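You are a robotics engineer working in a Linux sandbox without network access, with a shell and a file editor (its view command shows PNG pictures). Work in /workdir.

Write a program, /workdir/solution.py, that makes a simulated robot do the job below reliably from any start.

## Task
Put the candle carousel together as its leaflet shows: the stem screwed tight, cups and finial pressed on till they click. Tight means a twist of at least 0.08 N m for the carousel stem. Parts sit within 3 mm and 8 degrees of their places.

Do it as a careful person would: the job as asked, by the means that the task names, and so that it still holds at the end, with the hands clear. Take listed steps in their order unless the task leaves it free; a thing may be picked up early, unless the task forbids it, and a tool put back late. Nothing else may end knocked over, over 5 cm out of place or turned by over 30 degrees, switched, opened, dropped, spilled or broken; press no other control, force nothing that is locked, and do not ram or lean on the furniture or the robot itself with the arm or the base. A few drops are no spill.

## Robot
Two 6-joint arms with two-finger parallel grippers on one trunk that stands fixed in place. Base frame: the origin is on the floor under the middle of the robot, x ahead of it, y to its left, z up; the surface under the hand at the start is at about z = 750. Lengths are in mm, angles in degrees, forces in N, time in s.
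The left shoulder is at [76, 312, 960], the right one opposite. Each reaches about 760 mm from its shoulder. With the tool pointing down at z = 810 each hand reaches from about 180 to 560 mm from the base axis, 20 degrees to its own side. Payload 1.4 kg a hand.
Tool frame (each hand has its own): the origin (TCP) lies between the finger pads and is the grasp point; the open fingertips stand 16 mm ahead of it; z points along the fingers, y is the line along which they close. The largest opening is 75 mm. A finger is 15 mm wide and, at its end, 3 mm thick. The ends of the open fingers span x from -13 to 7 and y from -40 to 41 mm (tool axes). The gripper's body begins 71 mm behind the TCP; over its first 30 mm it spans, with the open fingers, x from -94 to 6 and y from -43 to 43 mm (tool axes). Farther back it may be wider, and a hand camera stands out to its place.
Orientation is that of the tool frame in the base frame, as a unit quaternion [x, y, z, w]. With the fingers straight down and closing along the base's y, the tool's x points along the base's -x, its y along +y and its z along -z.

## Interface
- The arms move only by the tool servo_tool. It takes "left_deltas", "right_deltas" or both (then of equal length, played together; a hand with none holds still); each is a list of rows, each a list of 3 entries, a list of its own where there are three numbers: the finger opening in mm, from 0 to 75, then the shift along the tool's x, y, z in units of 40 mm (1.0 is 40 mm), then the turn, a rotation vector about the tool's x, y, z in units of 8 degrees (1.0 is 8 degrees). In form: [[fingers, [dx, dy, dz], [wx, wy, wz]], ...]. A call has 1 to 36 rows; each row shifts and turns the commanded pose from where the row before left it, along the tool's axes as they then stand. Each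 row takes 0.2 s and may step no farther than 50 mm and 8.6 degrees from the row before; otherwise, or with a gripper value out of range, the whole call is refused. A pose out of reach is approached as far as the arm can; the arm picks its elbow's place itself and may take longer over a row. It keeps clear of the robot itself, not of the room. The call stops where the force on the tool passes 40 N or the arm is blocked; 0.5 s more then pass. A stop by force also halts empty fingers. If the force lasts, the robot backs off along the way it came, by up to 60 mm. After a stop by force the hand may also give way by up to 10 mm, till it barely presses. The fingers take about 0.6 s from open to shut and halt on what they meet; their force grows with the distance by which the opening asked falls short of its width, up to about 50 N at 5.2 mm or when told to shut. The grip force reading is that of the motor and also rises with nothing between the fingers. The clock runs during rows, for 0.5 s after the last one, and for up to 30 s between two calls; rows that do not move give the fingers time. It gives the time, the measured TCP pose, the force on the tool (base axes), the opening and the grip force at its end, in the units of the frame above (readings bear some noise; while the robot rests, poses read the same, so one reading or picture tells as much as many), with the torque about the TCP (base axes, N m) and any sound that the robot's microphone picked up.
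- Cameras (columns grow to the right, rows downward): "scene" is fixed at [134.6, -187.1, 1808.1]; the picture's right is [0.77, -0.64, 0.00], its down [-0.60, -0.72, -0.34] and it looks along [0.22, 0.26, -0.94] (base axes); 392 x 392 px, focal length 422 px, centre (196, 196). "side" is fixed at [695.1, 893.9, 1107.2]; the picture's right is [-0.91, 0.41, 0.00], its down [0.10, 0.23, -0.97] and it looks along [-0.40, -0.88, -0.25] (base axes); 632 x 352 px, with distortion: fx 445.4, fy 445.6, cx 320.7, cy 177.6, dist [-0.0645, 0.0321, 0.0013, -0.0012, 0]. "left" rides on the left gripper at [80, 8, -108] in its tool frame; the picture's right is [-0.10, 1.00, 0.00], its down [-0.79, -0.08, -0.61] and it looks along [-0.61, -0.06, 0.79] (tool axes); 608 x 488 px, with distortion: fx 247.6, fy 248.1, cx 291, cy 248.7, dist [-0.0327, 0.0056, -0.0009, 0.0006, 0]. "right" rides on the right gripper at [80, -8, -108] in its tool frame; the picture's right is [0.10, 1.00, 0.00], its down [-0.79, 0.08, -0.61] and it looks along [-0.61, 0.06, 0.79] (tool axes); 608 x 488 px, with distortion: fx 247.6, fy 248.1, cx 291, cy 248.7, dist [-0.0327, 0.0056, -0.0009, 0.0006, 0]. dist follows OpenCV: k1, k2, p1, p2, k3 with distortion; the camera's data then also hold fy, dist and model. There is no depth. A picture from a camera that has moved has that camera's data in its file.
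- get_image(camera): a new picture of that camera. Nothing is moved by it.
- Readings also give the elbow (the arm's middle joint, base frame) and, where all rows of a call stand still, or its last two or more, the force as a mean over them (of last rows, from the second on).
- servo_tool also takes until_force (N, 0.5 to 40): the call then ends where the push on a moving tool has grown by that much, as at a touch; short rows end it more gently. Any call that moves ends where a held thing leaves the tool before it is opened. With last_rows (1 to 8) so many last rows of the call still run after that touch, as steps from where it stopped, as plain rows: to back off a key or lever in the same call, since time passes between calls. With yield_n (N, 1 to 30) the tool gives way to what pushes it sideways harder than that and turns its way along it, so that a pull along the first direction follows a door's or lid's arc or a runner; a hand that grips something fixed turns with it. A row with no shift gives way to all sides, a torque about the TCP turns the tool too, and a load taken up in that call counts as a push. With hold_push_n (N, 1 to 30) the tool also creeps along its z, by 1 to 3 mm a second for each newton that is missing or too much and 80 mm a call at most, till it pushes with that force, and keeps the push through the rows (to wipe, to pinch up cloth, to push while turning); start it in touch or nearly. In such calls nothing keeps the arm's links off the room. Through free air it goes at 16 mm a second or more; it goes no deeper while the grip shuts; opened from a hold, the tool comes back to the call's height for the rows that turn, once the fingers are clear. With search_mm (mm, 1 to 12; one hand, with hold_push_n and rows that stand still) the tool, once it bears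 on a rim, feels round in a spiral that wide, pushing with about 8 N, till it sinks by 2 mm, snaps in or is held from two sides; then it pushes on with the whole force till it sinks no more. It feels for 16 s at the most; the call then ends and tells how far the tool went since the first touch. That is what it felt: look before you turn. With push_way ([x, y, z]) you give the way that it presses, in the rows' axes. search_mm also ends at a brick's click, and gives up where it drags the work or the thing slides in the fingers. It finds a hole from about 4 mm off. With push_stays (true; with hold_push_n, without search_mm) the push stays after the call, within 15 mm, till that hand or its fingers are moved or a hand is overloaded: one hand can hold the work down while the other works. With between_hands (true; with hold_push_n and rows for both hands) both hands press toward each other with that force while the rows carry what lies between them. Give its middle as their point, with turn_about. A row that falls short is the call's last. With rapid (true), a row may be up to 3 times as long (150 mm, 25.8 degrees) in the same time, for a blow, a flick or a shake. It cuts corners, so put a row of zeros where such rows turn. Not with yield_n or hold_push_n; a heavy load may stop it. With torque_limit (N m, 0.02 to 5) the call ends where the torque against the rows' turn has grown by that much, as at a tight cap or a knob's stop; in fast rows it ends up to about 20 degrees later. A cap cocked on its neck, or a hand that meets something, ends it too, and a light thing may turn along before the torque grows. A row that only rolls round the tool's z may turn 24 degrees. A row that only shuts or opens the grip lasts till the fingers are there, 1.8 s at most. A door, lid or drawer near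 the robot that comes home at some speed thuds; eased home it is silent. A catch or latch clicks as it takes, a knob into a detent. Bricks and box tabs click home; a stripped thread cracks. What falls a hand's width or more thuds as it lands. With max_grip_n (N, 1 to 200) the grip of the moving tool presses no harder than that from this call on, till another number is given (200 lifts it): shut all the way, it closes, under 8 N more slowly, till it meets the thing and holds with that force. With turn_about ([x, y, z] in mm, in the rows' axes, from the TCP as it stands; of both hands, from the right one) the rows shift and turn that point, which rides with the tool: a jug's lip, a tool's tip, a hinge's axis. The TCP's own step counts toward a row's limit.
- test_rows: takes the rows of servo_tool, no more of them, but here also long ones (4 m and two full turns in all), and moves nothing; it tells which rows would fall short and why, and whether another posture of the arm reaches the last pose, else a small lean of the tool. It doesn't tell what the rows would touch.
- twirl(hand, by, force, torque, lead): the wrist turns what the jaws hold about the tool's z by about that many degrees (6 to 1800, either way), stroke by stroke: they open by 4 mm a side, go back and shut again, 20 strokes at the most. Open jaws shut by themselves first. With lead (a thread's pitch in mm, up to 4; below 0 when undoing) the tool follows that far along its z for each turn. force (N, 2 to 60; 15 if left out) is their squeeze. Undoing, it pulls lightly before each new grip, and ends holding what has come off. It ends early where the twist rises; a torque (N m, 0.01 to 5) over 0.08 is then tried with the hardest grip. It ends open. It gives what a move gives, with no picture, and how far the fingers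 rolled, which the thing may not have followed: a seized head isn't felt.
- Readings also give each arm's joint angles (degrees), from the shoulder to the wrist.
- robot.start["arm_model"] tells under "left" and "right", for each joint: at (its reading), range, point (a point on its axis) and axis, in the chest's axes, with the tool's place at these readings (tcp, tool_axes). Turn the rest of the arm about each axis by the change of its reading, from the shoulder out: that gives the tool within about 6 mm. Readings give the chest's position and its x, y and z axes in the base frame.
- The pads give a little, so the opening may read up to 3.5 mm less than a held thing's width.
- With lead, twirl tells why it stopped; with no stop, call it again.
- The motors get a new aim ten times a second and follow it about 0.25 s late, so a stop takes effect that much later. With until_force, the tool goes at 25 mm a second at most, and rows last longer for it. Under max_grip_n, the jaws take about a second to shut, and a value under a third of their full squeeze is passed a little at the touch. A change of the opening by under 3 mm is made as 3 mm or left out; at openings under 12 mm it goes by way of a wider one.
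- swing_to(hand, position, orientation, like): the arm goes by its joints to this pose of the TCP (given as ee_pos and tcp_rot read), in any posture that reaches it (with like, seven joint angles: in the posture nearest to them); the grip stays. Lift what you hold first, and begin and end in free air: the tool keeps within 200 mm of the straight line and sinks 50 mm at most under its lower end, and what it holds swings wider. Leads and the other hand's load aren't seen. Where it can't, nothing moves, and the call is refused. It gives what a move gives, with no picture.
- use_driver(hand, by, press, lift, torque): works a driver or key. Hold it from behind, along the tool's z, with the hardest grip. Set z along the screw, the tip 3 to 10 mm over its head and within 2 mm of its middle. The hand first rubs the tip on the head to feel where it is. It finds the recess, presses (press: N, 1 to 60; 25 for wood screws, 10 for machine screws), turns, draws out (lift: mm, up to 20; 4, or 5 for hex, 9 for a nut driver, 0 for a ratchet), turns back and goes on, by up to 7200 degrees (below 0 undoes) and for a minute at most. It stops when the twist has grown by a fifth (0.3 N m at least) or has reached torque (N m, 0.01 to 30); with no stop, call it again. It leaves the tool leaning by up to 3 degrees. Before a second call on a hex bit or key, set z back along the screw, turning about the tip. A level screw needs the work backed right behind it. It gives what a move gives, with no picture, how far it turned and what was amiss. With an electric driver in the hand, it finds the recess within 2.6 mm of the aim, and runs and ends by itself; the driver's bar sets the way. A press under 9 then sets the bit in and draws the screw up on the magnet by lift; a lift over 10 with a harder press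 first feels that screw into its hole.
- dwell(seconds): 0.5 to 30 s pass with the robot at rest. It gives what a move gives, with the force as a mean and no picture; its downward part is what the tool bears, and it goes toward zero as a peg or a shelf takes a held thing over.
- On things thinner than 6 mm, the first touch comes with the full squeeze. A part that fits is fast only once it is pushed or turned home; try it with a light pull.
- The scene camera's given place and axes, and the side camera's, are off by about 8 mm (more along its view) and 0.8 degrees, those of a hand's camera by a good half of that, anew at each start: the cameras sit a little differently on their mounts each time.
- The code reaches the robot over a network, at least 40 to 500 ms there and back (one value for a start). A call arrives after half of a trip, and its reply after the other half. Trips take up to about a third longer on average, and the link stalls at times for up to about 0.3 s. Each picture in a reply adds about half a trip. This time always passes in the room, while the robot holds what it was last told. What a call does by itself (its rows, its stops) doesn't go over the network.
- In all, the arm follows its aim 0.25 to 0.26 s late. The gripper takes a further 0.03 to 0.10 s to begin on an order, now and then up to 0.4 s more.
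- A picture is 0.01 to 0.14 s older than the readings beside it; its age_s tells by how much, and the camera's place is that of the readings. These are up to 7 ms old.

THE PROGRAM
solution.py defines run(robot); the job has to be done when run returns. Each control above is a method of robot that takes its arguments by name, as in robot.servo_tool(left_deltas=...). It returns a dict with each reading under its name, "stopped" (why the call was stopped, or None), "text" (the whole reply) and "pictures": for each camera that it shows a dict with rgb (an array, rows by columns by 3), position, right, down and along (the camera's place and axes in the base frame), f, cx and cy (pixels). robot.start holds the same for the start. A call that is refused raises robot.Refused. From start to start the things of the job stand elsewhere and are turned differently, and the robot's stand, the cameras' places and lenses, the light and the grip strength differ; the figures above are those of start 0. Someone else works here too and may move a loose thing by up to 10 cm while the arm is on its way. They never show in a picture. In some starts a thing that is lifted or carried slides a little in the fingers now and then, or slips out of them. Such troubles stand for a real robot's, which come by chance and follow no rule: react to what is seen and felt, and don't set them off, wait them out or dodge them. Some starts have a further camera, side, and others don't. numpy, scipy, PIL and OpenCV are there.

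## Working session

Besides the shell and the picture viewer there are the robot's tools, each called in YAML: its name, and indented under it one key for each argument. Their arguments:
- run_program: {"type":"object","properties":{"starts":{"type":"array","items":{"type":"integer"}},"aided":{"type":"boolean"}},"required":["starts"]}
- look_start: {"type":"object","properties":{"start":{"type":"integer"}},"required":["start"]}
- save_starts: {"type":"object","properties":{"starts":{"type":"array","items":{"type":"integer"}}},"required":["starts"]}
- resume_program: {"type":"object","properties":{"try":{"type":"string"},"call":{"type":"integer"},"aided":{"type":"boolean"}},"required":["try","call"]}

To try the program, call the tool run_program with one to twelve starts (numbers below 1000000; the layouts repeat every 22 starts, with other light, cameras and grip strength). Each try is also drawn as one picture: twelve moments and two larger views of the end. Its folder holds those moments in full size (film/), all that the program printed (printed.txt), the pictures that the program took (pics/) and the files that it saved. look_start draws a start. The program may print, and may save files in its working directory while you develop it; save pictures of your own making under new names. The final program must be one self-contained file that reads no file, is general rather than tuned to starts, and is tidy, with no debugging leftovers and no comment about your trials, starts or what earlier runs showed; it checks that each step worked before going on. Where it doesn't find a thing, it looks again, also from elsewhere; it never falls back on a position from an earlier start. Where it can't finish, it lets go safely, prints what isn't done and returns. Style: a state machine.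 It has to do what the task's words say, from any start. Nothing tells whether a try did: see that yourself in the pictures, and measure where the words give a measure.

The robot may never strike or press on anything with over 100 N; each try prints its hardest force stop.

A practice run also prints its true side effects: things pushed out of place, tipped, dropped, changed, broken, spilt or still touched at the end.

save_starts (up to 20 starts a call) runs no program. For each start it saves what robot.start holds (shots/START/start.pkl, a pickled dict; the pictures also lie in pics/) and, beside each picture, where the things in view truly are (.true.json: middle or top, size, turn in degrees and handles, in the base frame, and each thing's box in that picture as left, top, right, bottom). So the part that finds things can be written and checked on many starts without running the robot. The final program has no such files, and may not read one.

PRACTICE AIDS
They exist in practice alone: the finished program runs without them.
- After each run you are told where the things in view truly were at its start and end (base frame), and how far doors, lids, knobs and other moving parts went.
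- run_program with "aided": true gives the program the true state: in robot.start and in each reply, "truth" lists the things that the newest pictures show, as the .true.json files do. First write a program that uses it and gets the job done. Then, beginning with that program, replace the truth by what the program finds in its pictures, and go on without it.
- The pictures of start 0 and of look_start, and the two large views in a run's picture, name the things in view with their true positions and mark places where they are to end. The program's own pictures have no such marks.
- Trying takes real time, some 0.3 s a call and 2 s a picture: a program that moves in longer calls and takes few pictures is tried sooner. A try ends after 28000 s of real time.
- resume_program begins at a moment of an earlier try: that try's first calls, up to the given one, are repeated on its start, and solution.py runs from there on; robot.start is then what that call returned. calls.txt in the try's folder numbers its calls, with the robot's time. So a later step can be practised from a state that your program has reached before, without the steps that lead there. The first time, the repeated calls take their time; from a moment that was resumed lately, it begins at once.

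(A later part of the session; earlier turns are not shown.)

```bash
cd /workdir; n=$(grep -n "choose finial" runs/045_start131/out.txt | head -1 | cut -d: -f1); tail -n +$n runs/045_start131/out.txt | cut -c1-210 | grep -v anchor | head -70; for s in 130 123 128; do echo == $s; grep -A14 "snap hidden" runs/045_start$s/out.txt | grep -v "^--\|anchor\|press [0-9]\|choose\|sight\|target\|Fitted" | cut -c1-170; done | head -120
```

```text
792 choose finial [ 505. -328.  779.] 0 r c29 l-19 a10 -20/19>34/19 seat 29 
792 > sight cpu 213
797  target finial 0.76 [ 0.3 -1.6 -0.  -0.1  0.   0. ] T [507, -325, 781] -90 0 P [502, -47] -85
797 > grasp cpu 215
799  above 0.63 [-0.9 -2.3 -0.5 -0.   0.   0. ] T [507, -325, 781] -90 0 P [502, -47] -85
807 grip 14.8 59.1 
808 > carry cpu 215
810 > watch cpu 216
813 gauge m [0.53 0.73 0.51] miss [ 1.11  2.86 29.34] lean [-1.31 -1.36] own [-0.7 -2.4  0.1] tilt [0.2, 0.8] T [504, -45, 947] 155 2 P [502, -47] -85
822 trim 0.22 [ 0.58  0.3  18.08] 
826 gauge m [0.48 0.79 0.52] miss [-1.12 -0.56  0.35] lean [0.68 2.35] own [-0.5  0.1 -0.2] tilt [0.3, 0.8] T [502, -47, 918] 155 2 P [502, -47] -85
826 > press cpu 222
827 press 13 [-0.65 -0.65  0.62] None None 
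   (snap hidden)
828 press 17 [-0.63 -0.71 -0.47] None None 
829 press 21 [-0.49 -0.74 -0.45] None None 
830 press 25 [-0.39 -0.94 -0.65] None None 
831 press 29 [-0.4  -1.08 -3.53] None None 
833 gauge m [0.47 0.76 0.52] miss [-3.75  1.81  1.3 ] lean [ 23.24 -12.95] own [ 0.4 -0.2  0.4] tilt [0.2, 1.1] T [503, -47, 917] 156 3 P [502, -47] -85
837 gauge m [0.48 0.78 0.53] miss [-4.21  1.94  2.37] lean [ 25.17 -13.78] own [-3.1  0.6  3. ] tilt [1.0, 1.5] T [501, -43, 918] 156 4 P [498, -45] -87
837 > carry cpu 224
841 > watch cpu 225
aim: the plinth is not where it was
844 > relocate cpu 230
relocate: stopped in row 22 (right hand): the held thing left the tool; the commanded pose is now the measured one
846 > recover cpu 230
849 > trace cpu 230
849 > withdraw cpu 230
851 > search cpu 230
871 found finial 0.59 [ 373. -317.  758.] 90 
871 > choose cpu 236
871 choose finial [ 373. -317.  758.] 90 r c60 l39 a13 33/50>94/39 seat 60 
871 > sight cpu 239
873  target finial 0.0 [0. 0. 0. 0. 0. 0.] T [320, -334, 929] 0 9 P [344, -334] -116
873 > search cpu 239
890 found finial 0.61 [ 385. -323.  779.] 0 
890 > choose cpu 243
890 choose finial [ 385. -323.  779.] 0 r c26 l-19 a10 0/19>33/19 seat 26 
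890 > sight cpu 245
893  target finial 0.0 [-0.1  0.  -0.  -0.  -0.  -0. ] T [279, -343, 926] 21 6 P [295, -347] -112
893 > search cpu 246
897 found finial 0.57 [ 255. -482.  758.] 90 
897 > choose cpu 247
897 choose finial [ 255. -482.  758.] 90 r c44 l-59 a13 49/30>13/59 seat 44 
897 > sight cpu 248
900  target finial 0.0 [ 0.2  0.3 -0.   0.  -0.   0.3] T [275, -467, 918] 7 0 P [275, -467] 169
900 > search cpu 248
908 found finial 0.69 [ 312. -167.  758.] 90 
908 > choose cpu 250
908 choose finial [ 312. -167.  758.] 90 r c55 l59 a13 43/30>93/59 seat 55 
908 > sight cpu 252
910  target finial 0.75 [-0.6 -4.4  1.8 -0.5  0.6 -0.1] T [310, -171, 758] 134 90 P [246, -454] 166
910 > grasp cpu 253
912  above 0.73 [-0.4  2.   1.1  0.7 -0.8 -0.9] T [310, -171, 758] 134 90 P [246, -454] 166
920 grip 14.8 59.0 
922 > carry cpu 253
924 > watch cpu 253
aim: the plinth is not where it was
927 > relocate cpu 257
relocate: the plinth is not seen
937 > recover cpu 289
941 > carry cpu 289
942 > watch cpu 289
aim: the plinth is not where it was
945 > relocate cpu 292
relocate: the plinth is not seen
955 > give_up cpu 326
give_up: no place to put the finial
955 > give_up cpu 326
give_up: no place to put the finial
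== 130
   (snap hidden)
331 gauge m [0.79 0.78 0.56] miss [-0.25  0.09 -0.12] lean [-0.44  0.71] own [-0.5 -0.2 -0.9] tilt [0.2, 0.3] T [583, 45, 784] 68 0 P [532, 1] -94
335 gauge m [0.76 0.68 0.55] miss [-0.3   0.05 -0.12] lean [0.22 0.2 ] own [-5.   4.4  4.6] tilt [1.5, 2.0] T [577, 51, 787] 69 2 P [526, 6] -93
335 > press cpu 84
340 > release cpu 84
   (snap hidden)
381 gauge m [0.31 0.69 0.37] miss [ 1.43 -2.57 -1.1 ] lean [ 0.13 -0.13] own [ 3.7  5.8 -2.4] tilt [0.6, 0.2] T [568, -47, 784] 66 0 P [522, 4] -93
385 gauge m [0.47 0.69 0.42] miss [ 1.21 -1.31  0.22] lean [0.03 0.62] own [-3.6 -2.3  1.9] tilt [0.3, 0.3] T [567, -47, 784] 67 0 P [522, 4] -94
385 > press cpu 101
390 > release cpu 101
   (snap hidden)
434 gauge m [0.83 0.44 0.42] miss [-0.42  0.12 -0.18] lean [1.82 0.89] own [ 0.4 -1.4  0.4] tilt [0.4, 0.2] T [474, 53, 784] -80 0 P [518, 2] -94
438 gauge m [0.84 0.37 0.36] miss [-0.77 -1.68  2.54] lean [0.58 2.95] own [-3.1  0.9  4.9] tilt [2.3, 0.7] T [472, 54, 791] -80 2 P [516, 4] -94
438 > press cpu 111
443 > release cpu 111
   (snap hidden)
503 gauge m [0.79 0.75 0.36] miss [-1.54 -0.43  0.55] lean [ 3.4  -0.48] own [ 1.  -0.7  0.4] tilt [0.4, 0.3] T [465, -40, 784] -7 1 P [516, 4] -94
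507 gauge m [0.8  0.76 0.33] miss [-1.76 -0.45  0.78] lean [ 2.21 -0.99] own [-0.5 -0.2  2.1] tilt [0.9, 0.7] T [465, -40, 786] -6 2 P [516, 4] -94
507 > press cpu 139
512 > release cpu 139
   (snap hidden)
858 gauge m [0.7  0.79 0.56] miss [-0.14 -0.12 -0.06] lean [0.49 1.26] own [-2.8 -2.1 -2. ] tilt [0.6, 0.5] T [517, 4, 917] -63 1 P [517, 4] -93
862 gauge m [0.72 0.81 0.5 ] miss [-0.25 -0.31 -0.01] lean [1.42 2.35] own [0.4 0.4 3.4] tilt [0.4, 0.4] T [515, 2, 917] -63 1 P [515, 2] -95
862 > press cpu 266
867 > release cpu 266
== 123
   (snap hidden)
384 gauge m [0.66 0.77 0.51] miss [0.27 1.08 0.37] lean [ 1.15 -2.99] own [-1.3 -1.9 -1.7] tilt [0.4, 0.4] T [535, 94, 784] -156 0 P [483, 50] -95
388 gauge m [0.62 0.76 0.51] miss [-0.21  0.6  -0.26] lean [ 0.53 -1.79] own [ 0.1 -0.7  1.3] tilt [0.3, 0.3] T [533, 95, 784] -156 0 P [482, 50] -94
388 > press cpu 96
393 > release cpu 96
   (snap hidden)
442 gauge m [0.62 0.62 0.37] miss [ 0.39 -0.27  0.63] lean [-0.6  -0.41] own [-0.2  0.9 -1.3] tilt [0.2, 0.2] T [526, -2, 784] 50 0 P [481, 50] -94
446 gauge m [0.63 0.68 0.38] miss [ 0.36 -0.16  0.8 ] lean [-0.44 -0.5 ] own [-0.3  1.2  1.2] tilt [0.3, 0.3] T [526, -2, 784] 49 0 P [481, 50] -94
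446 > press cpu 113
451 > release cpu 113
   (snap hidden)
515 gauge m [0.82 0.63 0.6 ] miss [-0.48  0.58  0.86] lean [ 3.05 -1.  ] own [ 0.6 -0.8 -0.6] tilt [0.4, 0.3] T [436, 104, 784] -166 1 P [480, 53] -94
519 gauge m [0.75 0.63 0.62] miss [-0.37  0.52  1.45] lean [ 1.84 -0.24] own [-0.1 -0.8  2.7] tilt [1.3, 1.3] T [436, 103, 789] -166 2 P [480, 52] -94
519 > press cpu 130
524 > release cpu 130
   (snap hidden)
594 gauge m [0.74 0.38 0.42] miss [-0.4  -0.22  0.74] lean [1.34 0.08] own [ 0.4  0.4 -0.9] tilt [0.3, 0.3] T [430, 8, 784] -131 0 P [481, 53] -94
598 gauge m [0.74 0.44 0.37] miss [-0.51 -0.07  1.86] lean [0.84 0.34] own [-0.4 -0.1  3.1] tilt [0.5, 0.7] T [429, 7, 786] -131 1 P [480, 51] -94
598 > press cpu 162
603 > release cpu 162
   (snap hidden)
1001 gauge m [0.75 0.6  0.48] miss [-0.88 -0.1  -0.6 ] lean [0.73 1.37] own [-8.3 -4.1  0.4] tilt [1.3, 0.3] T [480, 52, 917] 16 0 P [480, 52] -94
1005 gauge m [0.75 0.63 0.47] miss [-0.57 -0.25 -0.71] lean [1.36 2.37] own [3.7 4.9 3.2] tilt [0.6, 0.5] T [481, 52, 917] 16 0 P [481, 52] -94
1005 > press cpu 319
1010 > release cpu 319
== 128
   (snap hidden)
331 gauge m [0.65 0.79 0.45] miss [-0.42 -0.57  0.04] lean [0.69 1.88] own [-0.4  0.2 -0.1] tilt [0.3, 0.2] T [521, 137, 784] 0 0 P [467, 95] 174
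335 gauge m [0.56 0.78 0.45] miss [-0.51 -0.9   0.14] lean [1.09 2.19] own [-0.5  0.9  5.2] tilt [1.1, 1.5] T [520, 139, 788] 0 2 P [467, 97] 174
335 > press cpu 83
340 > release cpu 83
   (snap hidden)
384 gauge m [0.82 0.78 0.6 ] miss [ 0.03 -0.14 -0.01] lean [0.29 0.1 ] own [-0.   0.3 -0.5] tilt [0.3, 0.4] T [510, 45, 784] 34 0 P [467, 97] 174
388 gauge m [0.84 0.73 0.52] miss [0.59 0.38 0.77] lean [ 0.02 -0.52] own [-2.4 -2.6  3.7] tilt [1.3, 1.1] T [508, 41, 787] 34 1 P [465, 93] 174
388 > press cpu 101
393 > release cpu 101
   (snap hidden)
429 gauge m [0.84 0.7  0.44] miss [-0.18  0.18 -0.23] lean [2.89 0.48] own [ 0.6 -0.4 -0.1] tilt [0.6, 0.1] T [419, 150, 784] 43 1 P [461, 97] 174
433 gauge m [0.88 0.64 0.43] miss [-0.06 -0.16  0.52] lean [0.7  0.93] own [-0.8  0.5  5.3] tilt [2.5, 2.3] T [419, 150, 792] 44 3 P [461, 98] 174
433 > press cpu 111
434 > release cpu 111
   (snap hidden)
475 gauge m [0.84 0.69 0.7 ] miss [-0.31 -0.2   0.14] lean [1.09 0.65] own [ 1.1  0.8 -0.2] tilt [0.1, 0.2] T [408, 55, 784] 133 0 P [460, 98] 174
479 gauge m [0.87 0.53 0.66] miss [-0.18  0.23  1.67] lean [0.87 0.58] own [-0.4 -0.3  3.7] tilt [1.1, 0.3] T [408, 54, 788] 134 1 P [459, 97] 175
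479 > press cpu 120
484 > release cpu 120
   (snap hidden)
881 gauge m [0.77 0.71 0.52] miss [-0.86 -0.38 -0.01] lean [0.69 0.94] own [-3.6 -2.6 -1.6] tilt [0.7, 0.5] T [459, 96, 917] -80 1 P [460, 96] 175
885 gauge m [0.75 0.71 0.54] miss [-1.05 -0.27 -0.28] lean [1.74 2.47] own [-0.4  0.3  3.7] tilt [0.5, 0.5] T [457, 93, 917] -81 1 P [457, 93] 174
885 > press cpu 310
890 > release cpu 310
```

```bash
cd /workdir; ls; wc -l src/*.py; md5sum final_v1.py solution.py; cat fin.py; cat mk.sh
```

```text
aid.py
calls.py
cl.py
core.py
dbg.py
det0.pkl
det1.pkl
det10.pkl
det11.pkl
det12.pkl
det13.pkl
det14.pkl
det15.pkl
det16.pkl
det17.pkl
det18.pkl
det19.pkl
det2.pkl
det20.pkl
det21.pkl
det3.pkl
det4.pkl
det5.pkl
det6.pkl
det7.pkl
det8.pkl
det9.pkl
dr.sh
drift.py
e1.py
e2.py
e3.py
ed.py
fin.py
final.py
final_v1.py
fits.pkl
fl.sh
g0.pkl
g0.txt
g1.pkl
g1.txt
gauges.pkl
h_job_old.txt
harness.py
jlog.py
lg.py
lib0.py
mk.sh
mont.py
obs.pkl
off.py
pics
pm.py
runs
shapefit.py
shots
sm.sh
snap.py
solution.py
src
src_040
st.py
start0
sv.py
t1.py
t10.py
t11.py
t12.py
t13.py
t14.py
t15.py
t16.py
t17.py
t18.py
t19.py
t2.py
t20.py
t21.py
t22.py
t23.py
t24.py
t25.py
t25a.txt
t25b.txt
t3.py
t30.py
t31.py
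t4.py
t40.py
t41.py
t42.py
t43.py
t44.py
t45.py
t46.py
t47.py
t47a.txt
t47b.txt
t48.py
t49.py
t5.py
t50.py
t51.py
t52.py
t53.py
t54.py
t55.py
t56.py
t57.py
t6.py
t60.py
t61.py
t62.py
t63.py
t64.py
t65.py
t66.py
t7.py
t70.py
t71.py
t72.py
t73.py
t74.py
t75.py
t76.py
t77.py
t78.py
t79.py
t8.py
t80.py
t81.py
t82.py
t83.py
t9.py
t9b.py
tab.py
tr.py
v1.png
v2.png
vis0.py
x1.py
x10.py
x11.py
x12.py
x13.py
x14.py
x15.py
x16.py
x2.py
x3.py
x4.py
x5.py
x6.py
x7.py
x8.py
x9.py
xlib.py
   106 src/a_geom.py
   246 src/b_shapes.py
   246 src/c_vision.py
   367 src/d_arm.py
    60 src/e_calib.py
   241 src/f_scene.py
   145 src/fz_find.py
   207 src/g_plan.py
   769 src/h_job.py
  2387 total
65990f69eecb43fea9ec175d830daeb3  final_v1.py
ac8a7a3765189cfaaa9fbd23cc4c725f  solution.py
import re,glob,sys
src=''.join(open(f).read().rstrip('\n')+'\n\n\n' for f in sorted(glob.glob('src/*.py')))
out=[l for l in src.split('\n') if not re.match(r'\s*(note|mark)\(self',l) and not l.rstrip().endswith('#D')]
s='\n'.join(out).rstrip('\n')+'\n\n\ndef run(robot):\n    Job(robot).run()\n'
s=re.sub(r'\n{4,}','\n\n\n',s)
open('final.py','w').write(s)
compile(s,'final.py','exec')
for i,l in enumerate(s.split('\n')):
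    if len(l)>120: print(i+1,len(l),l.strip()[:150])
print(len(s.split('\n')),'lines')
cat $(ls src/*.py | LC_ALL=C sort) > core.py
if [ -n "$1" ]; then cat core.py harness.py $@ > solution.py; fi
```

```bash
cd /workdir; sed -n 1,420p src/h_job.py
```

```text
# ---------------------------------------------------------------- the job

class Step:
    """One part to fit: its seat on the plinth, the height over it where it enters, and how it goes home."""

    def __init__(self, kind, seat, entry, finish):
        self.kind, self.seat, self.entry, self.finish = kind, seat, entry, finish


LEAFLET = ([Step(STEMS, ORIGIN, 8.0, 'turn')]
           + [Step(CUPS, place, 5.3, 'press') for place in STUD_PLACES]
           + [Step(TREES, place, 11.5, 'sink') for place in DOWEL_PLACES]
           + [Step(CANDLES, place + 12.5 * Z, 14.5, 'sink') for place in STUD_PLACES]
           + [Step(WHEELS, 111 * Z, 29.5, 'sink'), Step(FINIALS, 132 * Z, 7.5, 'press')])
STROKE, THREAD = 60, 1440  # degrees of one stroke of the screwing, and of the whole thread
FAINT, SURE = 0.35, 0.44  # shares of the plinth's outline that a picture has to match
MIDDLE = np.array([500.0, 30, PLINTH_Z])  # where the first look goes
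SEARCH_SPOTS = box((330, 470, 610), range(-360, 361, 180), [BOARD_Z])
SEARCH_LINES = (((-30, 70), (30, 70)), ((-60, 50), (0, 90), (60, 50)), ((-20, 45), (20, 45), (0, 80)))


def along(azimuth, dip):
    """Rates lines of sight by how near they run to one direction."""
    way = heading(azimuth) * np.cos(np.radians(dip)) - Z * np.sin(np.radians(dip))
    return lambda sights: 25 * (1 - sights @ way)


def crossing(line, tried):
    """Rates lines of sight by how flat and square they run across one line, and how far from one already tried."""
    return lambda sights: 10 * (sights @ line) ** 2 + 10 * (sights[:, 2] + 0.45) ** 2 + 8 * ramp(sights @ tried, 0.9, 1)


def steep(sights):
    """Rates lines of sight by how steeply they run down."""
    return 8 * (1 + sights[:, 2])


class Skills:
    """What the job knows, and the ways to move and to look that its states share."""

    def __init__(self, robot):
        self.robot, self.arms = robot, [Arm(robot, 'left'), Arm(robot, 'right')]
        self.arms[0].partner, self.arms[1].partner = self.arms[::-1]
        self.calibration = Calibration(self.arms)
        self.scene = Scene(self.calibration)
        self.planner = Planner(self.scene)
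        self.step = self.thing = self.move = self.site = self.held = self.target = self.turned = None
        self.arm, self.hint, self.views, self.watched = self.arms[0], np.array([500.0, 0, BOARD_Z]), [], False
        self.tries, self.sought = collections.Counter(), collections.Counter()
        self.doubted, self.twists, self.misses, self.needed, self.stayed = [], [], [], SURE, False

    @property
    def todo(self):
        done = [thing.step for thing in self.scene.fitted]
        return [step for step in LEAFLET if step not in done]

    @property
    def missing(self):
        """How many parts of each kind are needed and not known."""
        needed = collections.Counter(step.kind for step in self.todo)
        return needed - collections.Counter(thing.kind for thing in self.scene.loose)

    @property
    def stuck(self):
        """Whether no part is known for the next step."""
        return bool(self.todo) and all(thing.kind is not self.todo[0].kind for thing in self.scene.loose)

    @property
    def holding(self):
        """Whether the fingers stand as far apart as the part that they should have."""
        if self.arm.laden is None:
            return False
        hold = self.move.hold
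        return (2.5 if hold.crude else self.thing.kind.width - 5) < self.arm.width < hold.opening - 9

    @property
    def seat(self):
        """Where the present step's part belongs."""
        finish = self.step.finish
        return Site(self.scene.plinth @ pose(self.step.seat), self.step.entry + 16, STROKE * (finish == 'turn'),
                    30 * (finish == 'press'), True)

    def travel(self, arm, goal):
        """Takes an arm to a pose by a way that touches nothing."""
        way = self.planner.way(arm, goal)
        if way is None:
            raise Trouble('no free way for the ' + arm.side + ' arm')
        arm.steer(way)

    def park(self, arm):
        """Takes an arm up and to its own side."""
        goal = pose([300, arm.sign * 400, 990], tool_axes(0, 10))
        self.watched = False
        if length(arm.tool[:3, 3] - goal[:3, 3]) > 40:
            self.travel(arm, goal)

    def lift(self, by):
        """Raises the working hand: straight up, or by the shoulder where that is out of reach."""
        arm = self.arm
        way = np.array(arm.line(arm.tool, shifted(arm.tool, by * Z), 8))
        arm.steer(way if arm.chain.margin(way).min() > -2 else [arm.raised(arm.links, arm.measured[2, 3] + by)])

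    def peer(self, arm, points, taste, **options):
        """Takes the arm to where it sees the points well, if there is such a place."""
        way = self.planner.vantage(arm, points, taste, **options)
        if way is not None:
            arm.opening = 75.0
            arm.steer(way)
        return way is not None

    def scan(self, arm, spot, radius, lines):
        """Views of a patch of the table along lines of sight: (turn from the arm's own direction, dip)."""
        ahead = bearing(spot - arm.chain.origins[0])
        return [arm.look() for azimuth, dip in lines if self.peer(arm, ring(spot, radius), along(ahead + azimuth, dip))]

    def anchor(self, view, marks=BOARDS + ('plinth',)):
        """Learns where the view was taken from, by the landmarks that it shows well."""
        view.camera = view.arm.errors.camera(view.links)
        for mark in marks:
            at, members = self.calibration.marks[mark], self.scene.features if mark == 'plinth' else [(BOARD, pose())]
            if length(at[:3, 3] - view.camera[:3, 3]) < 450 and view.shows(ring(at[:3, 3], 70)).mean() > 0.7:
                others = self.scene.fixtures[2:3] + [placed for thing in self.scene.loose for placed in thing.shapes]
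                if mark != 'plinth':
                    others += [(shape, self.scene.plinth @ local) for shape, local in self.scene.assembly]
                fit = Fit([view], members, at, [5, 5, 4, 0.8, 0.8, 1.5], others=others)
                note(self, 'anchor', mark, round(fit.match, 2), twist_between(at, fit.pose).round(1))
                if fit.match > 0.55:
                    self.calibration.loosen(mark, 0.5, 0.3)
                    self.calibration.see(view, mark, fit)

    def gather(self, views, places):
        """Looks in some views for the parts that are missing, first on the seats that they were put on."""
        for thing in self.doubted:
            if thing.step in self.todo and self.seated(thing, views) > 0.4:
                self.scene.fitted.append(thing)
        for kind, count in sorted(self.missing.items(), key=lambda item: -item[0].shape.height - 3 * item[0].reach):
            known = len(self.scene.loose)  #D
            Finder(self.scene, views, places).find(kind, count)
            for thing in self.scene.loose[known:]: note(self, 'found', kind.name, round(thing.merit, 2), thing.middle.round(), round(thing.tilt))  #D

    def refresh(self, things, views):
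        """Fits known parts anew in those views that show them well, and forgets the ones that are gone."""
        for thing in things:
            others, points = self.scene.screens(thing), apply(thing.pose, thing.kind.points[::8])
            good = [view for view in views if length(thing.middle - view.camera[:3, 3]) < 300
                    and (view.shows(points) & view.reaches(points, others)).mean() > 0.7]
            if good:
                fit = thing.kind.fit(good, thing.pose, others, 4, True)
                note(self, ' sight', thing.kind.name, round(fit.merit, 2), twist_between(thing.pose, fit.pose).round(1))
                if fit.merit > 0.45:
                    thing.pose = self.scene.grounded(thing.kind, fit.pose)
                elif fit.merit < 0.2:
                    self.scene.loose.remove(thing)

    def seated(self, thing, views):
        """How clearly the views show a part on its seat, from 0 to 1; nan if they don't show the seat."""
        at, kind = self.scene.plinth @ thing.pose, thing.kind
        others = [(shape, self.scene.plinth @ local) for shape, local in self.scene.assembly if local is not thing.pose]
        fit = Fit(views, kind.members, at, [1.5, 1.5, 3, 3, 3, 8 if kind is WHEELS else 0.01], others=others)
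        off = twist_between(at, fit.pose)
        note(self, 'check', kind.name, round(fit.merit, 2), len(fit.hits), off.round(1), views=views, part=fit.pose)
        if len(fit.hits) < 20:
            return np.nan
        thing.pose = thing.pose @ pose(axes=turn(Z * off[5]))
        return fit.merit * (fit.merit < 0.4 or length(off[:2]) < 4 and off[2] < 5 and length(off[3:5]) < 9)

    def check(self, thing, views):
        """Takes a part off the list of the fitted ones if the views show that it isn't on its seat."""
        if self.seated(thing, views) < 0.18:
            self.scene.fitted.remove(thing)
            self.doubted.append(thing)
            self.hint = apply(self.scene.plinth, thing.pose[:3, 3] * [1, 1, 0])

    def register(self, arm, others=(), yaws=(0,)):
        """A new view, and the pose of the plinth as its camera sees it; the view's match tells how well."""
        view, fit = arm.look(), None
        for yaw in yaws:
            start = self.scene.plinth @ pose(axes=turn(Z * yaw))
            trial = Fit([view], self.scene.features, start, [4, 4, 4, 0.7, 0.7, 2], others=others)
            fit = trial if fit is None or trial.match > fit.match else fit
            if fit.match > 0.65:
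                break
        view.match, view.plinth = fit.match, inverse(view.camera) @ fit.pose
        view.moved = twist_between(self.scene.plinth, fit.pose)  #D
        if fit.match > SURE and angle_between(fit.pose[:3, 2], Z) < 2:
            self.calibration.see(view, 'plinth', fit)
        return view

    def registered(self, others=()):
        """New views of the working hand and of the watching one, their cameras placed by the plinth."""
        views = [self.register(arm, others) for arm in [self.arm.partner] * self.watched + [self.arm]][::-1]
        if max(view.match for view in views) <= self.needed:
            raise Astray('the plinth is not where it was')
        for view in views:
            by_plinth, by_joints = self.scene.plinth @ inverse(view.plinth), view.arm.errors.camera(view.links)
            view.camera = by_plinth if view.match > FAINT else by_joints
        return [view for view in views if view.match > FAINT or view.arm is self.arm]

    def centred(self, held):
        """The pose in the fingers nearest to this one that has the part's axis midway between the pads."""
        gripped = apply(inverse(held), self.move.hold.point) * Z
        axes = swing(held[:3, 2], held[:3, 2] * [1, 0, 1]) @ held[:3, :3]
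        return pose(apply(held, gripped) * [1, 0, 1] - axes @ gripped, axes)

    def see_held(self, views):
        """Sees how the part now sits in the fingers, where it may have slid, and returns its pose."""
        kind, tool, point, others = self.thing.kind, views[0].tool, self.move.hold.point, self.scene.shapes()

        def fit_from(angle, play):
            at = tool @ pose(point, turn(Y * angle)) @ pose(-point) @ self.centred(self.held)
            axes = np.c_[np.cross(tool[:3, 1], at[:3, 2]), tool[:3, 1], at[:3, 2]]
            spread = [play, 0.5, play, 0.7, play, play if kind is WHEELS else 0.01]
            at = Fit(views, kind.members, at, spread, axes, others).pose
            return kind.clarity(views, at, others), at

        clarity, at = fit_from(0, 2.5)
        if clarity < 0.55:
            slides = [fit_from(angle, 5) for angle in range(-36, 37, 12)]
            clarity, at = max([(clarity, at)] + slides, key=lambda fit: fit[0] - 0.05 * (fit[1] is not at)
                              - 0.002 * angle_between(fit[1][:3, 2], at[:3, 2]))
        self.merit = clarity  #D
        if clarity < (0.1 if kind is WHEELS else 0.22) or not self.holding:
            raise Trouble('the ' + kind.name + ' is not seen in the fingers')
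        self.held = inverse(tool) @ at
        self.arm.load(self.held, kind)
        return at

    def gauge(self):
        """Sees how far the held part's foot is from its seat."""
        views = self.registered(Thing(self.thing.kind, self.arm.tool @ self.held).shapes)
        at = self.see_held(views)
        miss = at[:3, 3] - self.seat.pose[:3, 3]
        self.target = apply(self.arm.tool, self.held[:3, 3]) - miss
        note(self, 'gauge', 'm', np.array([v.match for v in views] + [self.merit]), 'miss', miss, 'lean', at[:2, 2] * 57, 'own', views[0].moved[:3].round(1), 'tilt', [round(length(v.moved[3:5]), 1) for v in views], views=views, part=at)
        return miss

    def entered(self, miss):
        """Whether a part so far from its seat is on its pin or in its socket."""
        return miss[2] < self.step.entry - 1.8 and length(miss[:2]) < 3.5

    def aligned(self, tool, foot, axis=Z):
        """The pose of the tool nearest to this one that has the held part's foot there and its axis that way."""
        axes = swing(tool[:3, :3] @ self.held[:3, 2], axis) @ tool[:3, :3]
        return pose(foot - axes @ self.held[:3, 3], axes)

    def slid(self):
        """Whether the part sits so differently in the fingers that the move has to be planned anew."""
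        planned = self.move.hold.held
        return angle_between(planned[:3, 2], self.held[:3, 2]) > 8 or length(planned[:3, 3] - self.held[:3, 3]) > 6

    def close(self, at):
        """Grips the part, which was seen at a pose."""
        arm, kind, crude = self.arm, self.thing.kind, self.move.hold.crude
        arm.grip(0, pause=7, max_grip_n=12 if crude else kind.squeeze)
        self.held = inverse(arm.tool) @ at if crude else self.centred(inverse(arm.tool) @ at)
        arm.load(self.held, kind)
        arm.clicked = False
        if not self.holding:
            arm.laden = None
            raise Trouble('the fingers have missed the ' + kind.name)

    def confirm_hold(self):
        if not self.holding:
            raise Trouble('the ' + self.thing.kind.name + ' is lost')

    def let_go(self, wider=0):
        """Takes the strain off the working arm and opens its fingers."""
        self.arm.weight = 0
        self.arm.relax()
        self.arm.laden = None
        self.arm.grip(self.move.hold.opening + wider)


class Job(Skills):
    """The state machine: each state is a method that returns the name of the next one."""

    LIMITS = {'survey': 4, 'search': 45, 'widen': len(SEARCH_LINES) - 1, 'relocate': 8, 'choose': 90,
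              'reconsider': 8, 'carry': 90, 'recover': 45, 'review': 4, 'give_up': 3}

    def run(self):
        state = 'survey'
        while state:
            self.tries[state] += 1
            if self.tries[state] > self.LIMITS.get(state, 150):
                state = None if state == 'give_up' else 'give_up'
                continue
            try:
                mark(self, state)
                state = getattr(self, state)()
            except (Trouble, self.robot.Refused, ValueError) as trouble:
                print(f'{state}: {trouble}')
                if state != 'give_up':
                    state = 'relocate' if isinstance(trouble, Astray) and state != 'relocate' else 'recover'
        left = ', '.join(step.kind.name for step in self.todo)
        print(f'Not done: {left}' if left else 'The carousel is put together.')

    # ---- finding the parts

    def survey(self):
        """Looks over the table from above, and finds the plinth, the boards, the leaflet and the parts."""
        scene, calibration, views = self.scene, self.calibration, []
        for arm in self.arms:
            self.park(arm)
        scene.floor, scene.loose, located = BOARD_Z + 149, [], False
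        for arm in self.arms:
            own, fits = [], 0
            for line in ((0, 70), (-40, 50), (45, 50), (0, 55), (25, 65), (-25, 65), (0, 85)):
                if fits < 3:
                    own += self.scan(arm, scene.plinth[:3, 3] if located else MIDDLE, 70, [line])
                    fit = own and find_carousel(own[-1], scene)
                    note(self, 'survey', arm.side, fit and round(fit.match, 2))
                    if fit:
                        if not located:
                            calibration.place('plinth', fit.pose, PLINTH_Z)
                        calibration.see(own[-1], 'plinth', fit)
                        fits, located = fits + 1, True
            if fits:
                calibration.see_fingers(arm, own[:3])
                side = (scene.plinth[1, 3] + arm.sign * 270) * Y + BOARD_Z * Z
                own += self.scan(arm, side + 470 * X, 130, ((-45, 55), (0, 80), (45, 55)))
                own += self.scan(arm, side + 610 * X, 90, ((0, 90),))
            self.park(arm)
            if not fits:
                raise Trouble('the ' + arm.side + ' hand does not see the plinth')
            views += own
        for view in views:
            view.camera = view.arm.errors.camera(view.links)
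        boards = find_boards(views)
        if boards is None:
            raise Trouble('the boards are not seen')
        for name, at in zip(BOARDS, boards):
            calibration.place(name, at, BOARD_Z)
        scene.sheet = find_sheet(views)
        for view in views:
            self.anchor(view, BOARDS)
        for view in views:
            view.camera = view.arm.errors.camera(view.links)
        self.gather(views, TABLE)
        note(self, 'surveyed', survey=views)
        return 'search'

    def search(self):
        """Looks for missing parts from one place after another; those sought in vain wait till they are needed."""
        for spot in [self.hint] + sorted(SEARCH_SPOTS, key=lambda spot: length(spot - self.hint)):
            if not (self.missing - self.sought or self.stuck):
                break
            arm = self.arms[int(spot[1] < self.scene.plinth[1, 3])]
            self.park(arm.partner)
            self.scene.floor = BOARD_Z + max(kind.shape.height for kind in self.missing) + 30 * (STEMS in self.missing)
            views = self.scan(arm, spot, 100, SEARCH_LINES[self.tries['widen']])
            for view in views:
                self.anchor(view)
            if views:
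                self.refresh(list(self.scene.loose), views)
                self.gather(views, grid(spot[:2], (200, 200)))
        self.scene.floor, self.sought = TABLE_Z, self.missing
        return 'widen' if self.stuck else 'choose'

    def widen(self):
        """With the next part not found, looks again along other lines; before the first part, starts afresh."""
        return 'relocate' if self.scene.fitted else 'survey'

    def relocate(self):
        """Takes the working hand aside, and finds the plinth again with the other one."""
        scene, arm = self.scene, self.arm.partner
        if self.turned is not None or self.holding and self.arm.clicked:
            return 'recover'
        scene.floor = PLINTH_Z + 150
        self.lift(40 * (self.arm.tool[2, 3] < 960))
        self.park(self.arm)
        for line in ((0, 55), (-35, 45), (35, 45), (0, 75)):
            for view in self.scan(arm, scene.plinth[:3, 3] + 50 * Z, 130, [line]):
                fit = find_carousel(view, scene)
                if fit:
                    self.needed = FAINT if length(twist_between(scene.plinth, fit.pose)) < 10 else SURE
                    self.calibration.place('plinth', fit.pose, PLINTH_Z)
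                    self.calibration.see(view, 'plinth', fit)
                    self.park(arm)
                    return 'recover'
        print('relocate: the plinth is not seen')
        self.tries['in vain'] += 1
        return 'recover' if self.tries['in vain'] < 2 else 'give_up'

    # ---- fetching a part

    def choose(self):
        """Takes the leaflet's next kind of part, its farthest free seat, and the part that is easiest to bring."""
        if not self.todo:
            return 'review'
        kind, bound = self.todo[0].kind, 300
        steps = [step for step in self.todo if step.kind is kind]
        self.step = max(steps, key=lambda step: self.scene.plinth[0, :3] @ step.seat)
        for thing in sorted((thing for thing in self.scene.loose if thing.kind is kind), key=lambda thing: thing.tilt):
            route = Router(self.scene, self.arms, thing).route(self.seat, bound)
            if route:
                self.thing, (self.move, self.site, bound) = thing, route
        if bound == 300:
            return 'reconsider'
        self.arm, self.turned, self.twists, self.misses, self.needed = self.move.arm, None, [], [], SURE
        self.tries['entry'] = self.tries['widen'] = 0
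        note(self, 'choose', kind.name, self.thing.middle.round(), round(self.thing.tilt), desc(self.move), 'seat' if self.site.aimed else self.site.pose[:3, 3].round(), round(bound))
        return 'sight'

    def reconsider(self):
        """With no way to any part of the needed kind, looks for them anew and lets the hand come nearer to things."""
        for thing in [thing for thing in self.scene.loose if thing.kind is self.step.kind]:
            self.scene.loose.remove(thing)
            self.hint = thing.middle
        self.scene.slack = min(self.scene.slack + 2, 6)
        return 'search'

    def sight(self):
        """Looks closely at the part and its neighbours, which may have been moved, and plans the grasp by that."""
        arm, scene, thing = self.arm, self.scene, self.thing
        self.park(arm.partner)
        if not self.peer(arm, apply(thing.pose, thing.kind.points[::12]), steep, without=thing):
            raise Trouble('no place to look from')
        view, self.hint = arm.look(), thing.middle
        self.anchor(view)
        fit = thing.kind.fit([view], thing.pose, scene.screens(thing), 4, True)
```

```bash
cd /workdir; cp final_v1.py solution.py; sed -n 420,770p src/h_job.py
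```

```text
        fit = thing.kind.fit([view], thing.pose, scene.screens(thing), 4, True)
        note(self, ' target', thing.kind.name, round(fit.merit, 2), twist_between(thing.pose, fit.pose).round(1), views=[view], part=fit.pose)
        thing.pose = scene.grounded(thing.kind, fit.pose)
        if fit.merit < 0.3:
            scene.loose.remove(thing)
        neighbours = [other for other in scene.loose if other is not thing and length(other.middle - self.hint) < 130]
        self.refresh(neighbours, [view])
        if thing not in scene.loose or self.missing - self.sought:
            return 'search'
        holds = thing.pinches if self.move.hold.crude else thing.kind.holds
        move, self.views = Router(scene, [arm], thing).move(Site(thing.pose), self.site, holds), [view]
        self.move = move or self.move
        return 'grasp' if move else 'choose'

    def grasp(self):
        """Comes over the part, sees it once more, goes down, grips it and lifts it."""
        arm, thing, kind, point = self.arm, self.thing, self.thing.kind, self.move.hold.point
        arm.opening = self.move.hold.opening
        self.travel(arm, shifted(self.move.pick, 38 * Z))
        view = arm.look()
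        self.anchor(view)
        fit = kind.fit([view], thing.pose, self.scene.screens(thing), 3.5, True)
        note(self, ' above', round(fit.merit, 2), twist_between(thing.pose, fit.pose).round(1), views=[view], part=fit.pose)
        if len(fit.hits) < 15:
            fit.pose = thing.pose
        elif fit.merit < 0.2:
            self.scene.loose.remove(thing)
            self.lift(30)
            return 'search'
        fit = kind.fit(self.views + [view], fit.pose, self.scene.screens(thing))
        tools = self.move.hold.tools(fit.pose, np.arange(0, 360, 1))
        pick, thing.pose = tools[np.argmax((tools[:, :3, :3] * self.move.pick[:3, :3]).sum(axis=(1, 2)))], fit.pose
        arm.slide(arm.over(pick, 16), step=8)
        arm.settle(point, apply(pick, point), 1.4)
        under = self.scene.above_ground(apply(self.move.pick, arm.hand.points)).min()
        if thing.tilt > 30 and under < 4:
            arm.lower(point, max(under, 0) + 3, free=False)
        self.close(thing.pose)
        note(self, 'grip', arm.width, arm.reply[arm.side + '_gripper_force'])
        self.scene.loose.remove(thing)
        arm.weight, self.scene.slack = kind.weight, 0.0
        self.lift(32)
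        self.confirm_hold()
        return 'carry'

    def carry(self):
        """Brings the held part over its site; if that cannot be done, over a free place on the table."""
        arm, thing, planned = self.arm, self.thing, self.move.hold
        router = Router(self.scene, [arm], thing)
        hold = Hold(self.held, planned.point, planned.opening, 0, planned.crude)
        sites = [self.seat if self.site.aimed else self.site] * (self.tries['entry'] < 8)
        sites += [site for rise in (0, 10, 25) for tilt in thing.kind.rests for site in router.stages(tilt, rise)]
        for site in sites:
            place = router.stance(arm, hold, site)[1]
            if place is not None:
                break
        else:
            raise Trouble('no place to put the ' + thing.kind.name)
        self.site, self.move = site, self.move._replace(hold=hold, place=place)
        entry = self.step.entry * site.aimed
        self.park(arm.partner)
        self.travel(arm, arm.over(shifted(place, entry * Z), 16))
        self.confirm_hold()
        return 'watch' if site.aimed else 'lay'

    def lay(self):
        """Puts the part down on the table, to take it again in a better way."""
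        arm, thing, at = self.arm, self.thing, self.site.pose
        if not self.move.hold.crude:
            self.see_held([arm.look()])
            if self.slid():
                return 'carry'
        point, place = self.move.hold.point, self.aligned(self.move.place, at[:3, 3], at[:3, 2])
        arm.slide(arm.over(place, 8), step=8)
        for _ in range(12):
            before = arm.tool[2, 3]
            arm.lower(point, 4, free=False)
            if before - arm.tool[2, 3] < 1.2 and arm.tool[2, 3] < place[2, 3] + 4:
                break
        note(self, 'laid', round(getattr(self, 'merit', 0), 2), twist_between(at, arm.tool @ self.held).round(1))
        self.let_go()
        middle, tilt = apply(arm.tool @ self.held, thing.kind.middle), thing.kind.rest(angle_between(at[:3, 2], Z))
        thing.pose = thing.kind.resting(middle, TABLE_Z, tilt, bearing(at[:3, 2]))
        self.scene.loose.append(thing)
        self.lift(40)
        return 'choose'

    # ---- fitting it

    def watch(self):
        """Has the other hand look at the seat from across the working hand's line of sight."""
        arm, step, site = self.arm, self.step, self.site
        seat = site.pose[:3, 3]
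        postures = [arm.errors.joints(spun(self.move.place, seat, -angle, rise))
                    for angle, rise in ((0, step.entry + 6), (0, 0), (site.sweep / 2, 0), (site.sweep, 0))]
        own = unit(seat + step.entry * Z - arm.errors.camera(postures[0])[:3, 3])
        tried = unit(seat - arm.partner.camera[:3, 3]) * bool(self.tries['entry'])
        points = ring(seat, step.kind.width / 2 + 3, (step.entry - 3, step.entry + 15))
        self.watched = self.peer(arm.partner, points, crossing(own, tried), partner_postures=postures + [arm.links])
        self.calibration.loosen('plinth', 1, 0.7)
        return 'aim'

    def aim(self):
        """Brings the part upright and right over its seat, unless it has stayed on its pin while the hand pulled."""
        arm, entry = self.arm, self.step.entry
        for _ in range(5):
            miss = self.gauge()
            self.stayed = self.step.finish == 'press' and self.tries['entry'] > 0 and self.entered(miss)
            if self.stayed:
                return 'press'
            if self.slid() or self.tries['entry'] >= 8:
                self.tries['entry'] += 1
                return 'carry'
            goal = self.aligned(self.move.place, self.target + entry * Z)
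            off = twist_between(arm.tool @ self.held, arm.over(goal, np.clip(miss[2] - entry, 6, 16)) @ self.held)
            if length(off[:3]) < 8 and length(off[3:5]) < 2.5 and miss[2] > entry + 2.5:
                break
            arm.slide(arm.over(goal, 11), step=5)
        return 'enter'

    def enter(self):
        """Lowers the part onto its pin or into its socket, and rubs it in."""
        arm, step, point = self.arm, self.step, self.held[:3, 3]
        bet, self.tries['entry'] = self.bet(), self.tries['entry'] + 1
        goal = self.target + bet + step.entry * Z
        above = lambda: apply(arm.tool, point)[2] - goal[2]
        error = arm.trim(point, goal, 0.4)
        if above() > 9:
            arm.lower(point, above() - 6)
            error = arm.trim(point, goal, 0.4)
        note(self, 'trim', round(error, 2), apply(arm.tool, point) - self.target)
        if error > 3:
            raise Trouble('the way to the seat is barred')
        for _ in range(4):
            if above() > 1.8:
                arm.lower(point, above() + 3, free=False)
        miss = bet
        for down, rub in ((4, 1.5), (6, 3)):
            aside = rub / 2 * unit((bet - miss) * [1, 1, 0])
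            arm.push(self.held[:3, 3], down, rub * (0.5 if step.kind is STEMS else 1), aside)
            miss = self.gauge()
            if arm.clicked or self.entered(miss):
                return step.finish
            if length((bet - miss)[:2]) > 1.8:
                break
        return self.back_off(miss)

    def back_off(self, miss):
        """Lifts a part that has not gone in, to aim it anew."""
        self.misses.append(miss)
        self.arm.relax()
        self.lift(self.step.entry - miss[2] + 11)
        return 'aim' if len(self.misses) % 3 else 'watch'

    def bet(self):
        """The likeliest true place of the seat beside the seen one, after the landings that did not go in."""
        spots = box(*[np.arange(-3, 3.1, 0.5)] * 2, [0])
        chances = np.exp(-(spots ** 2).sum(axis=1) / 5)
        for miss in self.misses:
            chances *= 1 - 0.6 * np.exp(-((spots - miss)[:, :2] ** 2).sum(axis=1) / 1.2)
        return spots[chances.argmax()]

    def sink(self):
        """Lowers a part that fits loosely all the way."""
        arm = self.arm
        for rub in (0, 1, 2):
            arm.slide(self.aligned(arm.tool, self.target - 3 * Z), step=3, free=False)
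            arm.push(self.held[:3, 3], 3, rub)
            miss = self.gauge()
            if length(miss[:2]) > 4:
                break
            if miss[2] < 2 + rub:
                return 'release'
        return self.back_off(miss)

    def press(self):
        """Presses harder and harder till the part clicks. A click between two calls isn't heard: a pull tells."""
        arm, point = self.arm, self.held[:3, 3]
        for force in (13, 17, 21, 25, 29):
            if arm.clicked or apply(arm.tool, point)[2] < self.target[2] - 6:
                break
            arm.push(point, force, 1.5 * (force > 24), then=2)
            note(self, 'press', force, apply(arm.tool, point) - self.target, arm.reply['stopped'], arm.reply.get('heard'))
        if arm.clicked or self.stayed:
            return 'release'
        self.tries['entry'] += 1
        return self.back_off(self.gauge())

    def turn(self):
        """One stroke of the screwing, in short steps once the thread is nearly used up."""
        arm, self.turned = self.arm, self.turned or 0
        arm.weight, part = -4, STROKE if self.turned < THREAD - 2 * STROKE else STROKE // 5
        for _ in range(STROKE // part):
            start, foot = arm.tool, apply(arm.tool, self.held[:3, 3])
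            forth = [arm.errors.joints(spun(start, foot, -angle)) for angle in range(4, part + 1, 4)]
            reply = arm.steer(forth, stride=12, free=False)
            self.turned += part
            self.calibration.loosen('plinth', 3, 8)
            stem = Thing(STEMS, arm.tool @ self.held)
            self.register(arm.partner if self.watched else arm, stem.shapes, range(0, -part - 1, -5))
            self.twists.append((reply[arm.side + '_ft_torque'][2], bearing(self.scene.plinth[:3, 0])))
            note(self, "turned", self.turned, np.array(self.twists[-1]), views=[], part=arm.tool @ self.held)
            if self.tight() and self.gauge()[2] < 1.5:
                print(f'The stem is tight after {self.turned} degrees, at a twist of {self.twist(1):.2f} N m.')
                return 'release'
        if self.turned > 2 * THREAD:
            self.turned = None
            raise Trouble('the stem does not take the thread')
        self.let_go(6)
        begin, middle = self.begin(), self.scene.plinth[:3, 3]
        back = [arm.errors.joints(spun(begin, middle, -angle, 1)) for angle in range(STROKE - 6, -1, -6)]
        arm.steer(back, stride=20)
        return 'regrip'

    def twist(self, steps):
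        """The mean twist against the last steps of the screwing, beyond that of the stem running free."""
        torques = np.transpose(self.twists)[0]
        return torques[-steps:].mean() - np.median(torques[:20])

    def tight(self):
        """Whether the stem resists with well over the twist that is asked for, or takes the plinth along."""
        yaws = np.unwrap(np.transpose(self.twists)[1], period=360)
        if self.turned <= THREAD - 2 * STROKE:
            return yaws[-2:][0] - yaws[-1] > 8
        taken_along = yaws[-7] - yaws[-1] > (2 if self.twist(3) > 0.12 else 10)
        return taken_along or self.twist(5) > 0.2 or self.turned > 1.5 * THREAD

    def begin(self):
        """The tool's pose at the beginning of a stroke."""
        foot = self.scene.plinth[:3, 3] + 4 * max(1 - self.turned / THREAD, 0) * Z
        return shifted(self.move.place, foot - self.site.pose[:3, 3])

    def regrip(self):
        """Takes hold of the stem again for the next stroke."""
        arm, hold = self.arm, self.move.hold
        stem = Thing(STEMS, pose(4 * max(1 - self.turned / THREAD, 0) * Z))
        self.scene.fitted.append(stem)
        try:
            if length(self.begin()[:3, 3] - arm.tool[:3, 3]) > 12:
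                arm.opening = STEMS.opening + 6
                self.travel(arm, arm.over(self.begin(), 6))
            self.calibration.loosen('plinth', 0.7, 0.5)
            view = self.register(arm)
        finally:
            self.scene.fitted.remove(stem)
        if view.match < FAINT:
            self.turned = None
            raise Trouble('the stem is not on the plinth')
        at = view.camera @ view.plinth @ stem.pose
        arm.settle(hold.point, apply(at, apply(inverse(hold.held), hold.point) * Z), 1.3)
        self.close(at)
        return 'turn'

    def release(self):
        """Lets go of the fitted part and draws the hand away."""
        arm, kind = self.arm, self.step.kind
        at = inverse(self.scene.plinth) @ arm.tool @ self.held
        self.scene.fitted.append(Thing(kind, pose(self.step.seat, swing(at[:3, 2], Z) @ at[:3, :3]), self.step))
        self.turned = None
        print(f'Fitted: {kind.name}')
        self.let_go()
        self.lift(35)
        return 'inspect' if self.step.finish == 'sink' else 'choose'

    def inspect(self):
        """Sees whether the part has stayed on its seat."""
        self.check(self.scene.fitted[-1], self.registered())
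        return 'search'

    # ---- ending

    def review(self):
        """Looks the finished carousel over from both sides, and takes the hands away."""
        views = []
        for arm in self.arms:
            self.park(arm.partner)
            if self.peer(arm, ring(self.scene.plinth[:3, 3], 75, (20, 140)), along(-arm.sign * 45, 35)):
                view = self.register(arm)
                views += [view] * (view.match > SURE)
        for thing in [thing for thing in self.scene.fitted if views and thing.kind in (TREES, CANDLES)]:
            self.check(thing, views)
        for arm in self.arms:
            self.park(arm)
        return 'search' if self.todo else None

    def recover(self):
        """Takes the strain off the arms, and goes on by what the hand now has."""
        arm, self.scene.floor = self.arm, TABLE_Z
        arm.weight = 0
        for each in self.arms:
            each.relax()
        if self.scene.sheet is None:
            return 'survey'
        if self.holding and arm.clicked:
            return 'release'
        if self.move:
            self.move.hold.cost += 4
        if self.turned is not None:
            return 'withdraw'
        with contextlib.suppress(Trouble):
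            self.park(arm.partner)
        if not self.holding:
            return 'withdraw' if arm.laden is None else 'trace'
        self.tries['entry'] += 2
        arm.weight = self.thing.kind.weight
        self.lift(max(25, self.step.entry + 14) * (arm.tool[2, 3] < 960))
        return 'carry'

    def trace(self):
        """Thinks of where a part that has left the fingers may be: right over its seat, it may have fallen onto it."""
        kind, foot = self.thing.kind, apply(self.arm.tool, self.held[:3, 3])
        self.hint = self.arm.tool[:3, 3] * [1, 1, 0] + BOARD_Z * Z
        if kind is STEMS and 2.5 < self.arm.width < 6:
            return 'catch'
        if length((foot - self.seat.pose[:3, 3])[:2]) < 8:
            if self.step.finish == 'sink':
                return 'release'
            self.scene.loose.append(Thing(kind, shifted(self.seat.pose, 2 * Z)))
        return 'withdraw'

    def withdraw(self):
        """Opens the hand and raises it."""
        arm, self.arm.laden = self.arm, None
        arm.grip(max(arm.width, self.move.hold.opening if self.move else 0))
        self.lift(40 * (arm.tool[2, 3] < 960))
        return 'search' if self.turned is None else 'regrip'

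    def catch(self):
        """The stem has slid through the fingers, which now have its needle: it is to be put down with care."""
        hold, self.tries['entry'] = self.move.hold, 8
        self.held = self.held @ pose((apply(inverse(self.held), hold.point)[2] - 128) * Z)
        self.move = self.move._replace(hold=Hold(self.held, hold.point, hold.opening, 0, True))
        self.arm.load(self.held, STEMS)
        self.arm.weight = STEMS.weight
        self.lift(30)
        return 'carry'

    def give_up(self):
        """Puts down what the hand has, and takes the hands away."""
        if self.holding and self.turned is None:
            self.tries['entry'] = 8
            self.carry()
            self.lay()
        if self.arm.laden is not None:
            self.let_go()
            self.lift(40)
        for arm in self.arms:
            self.park(arm)
```

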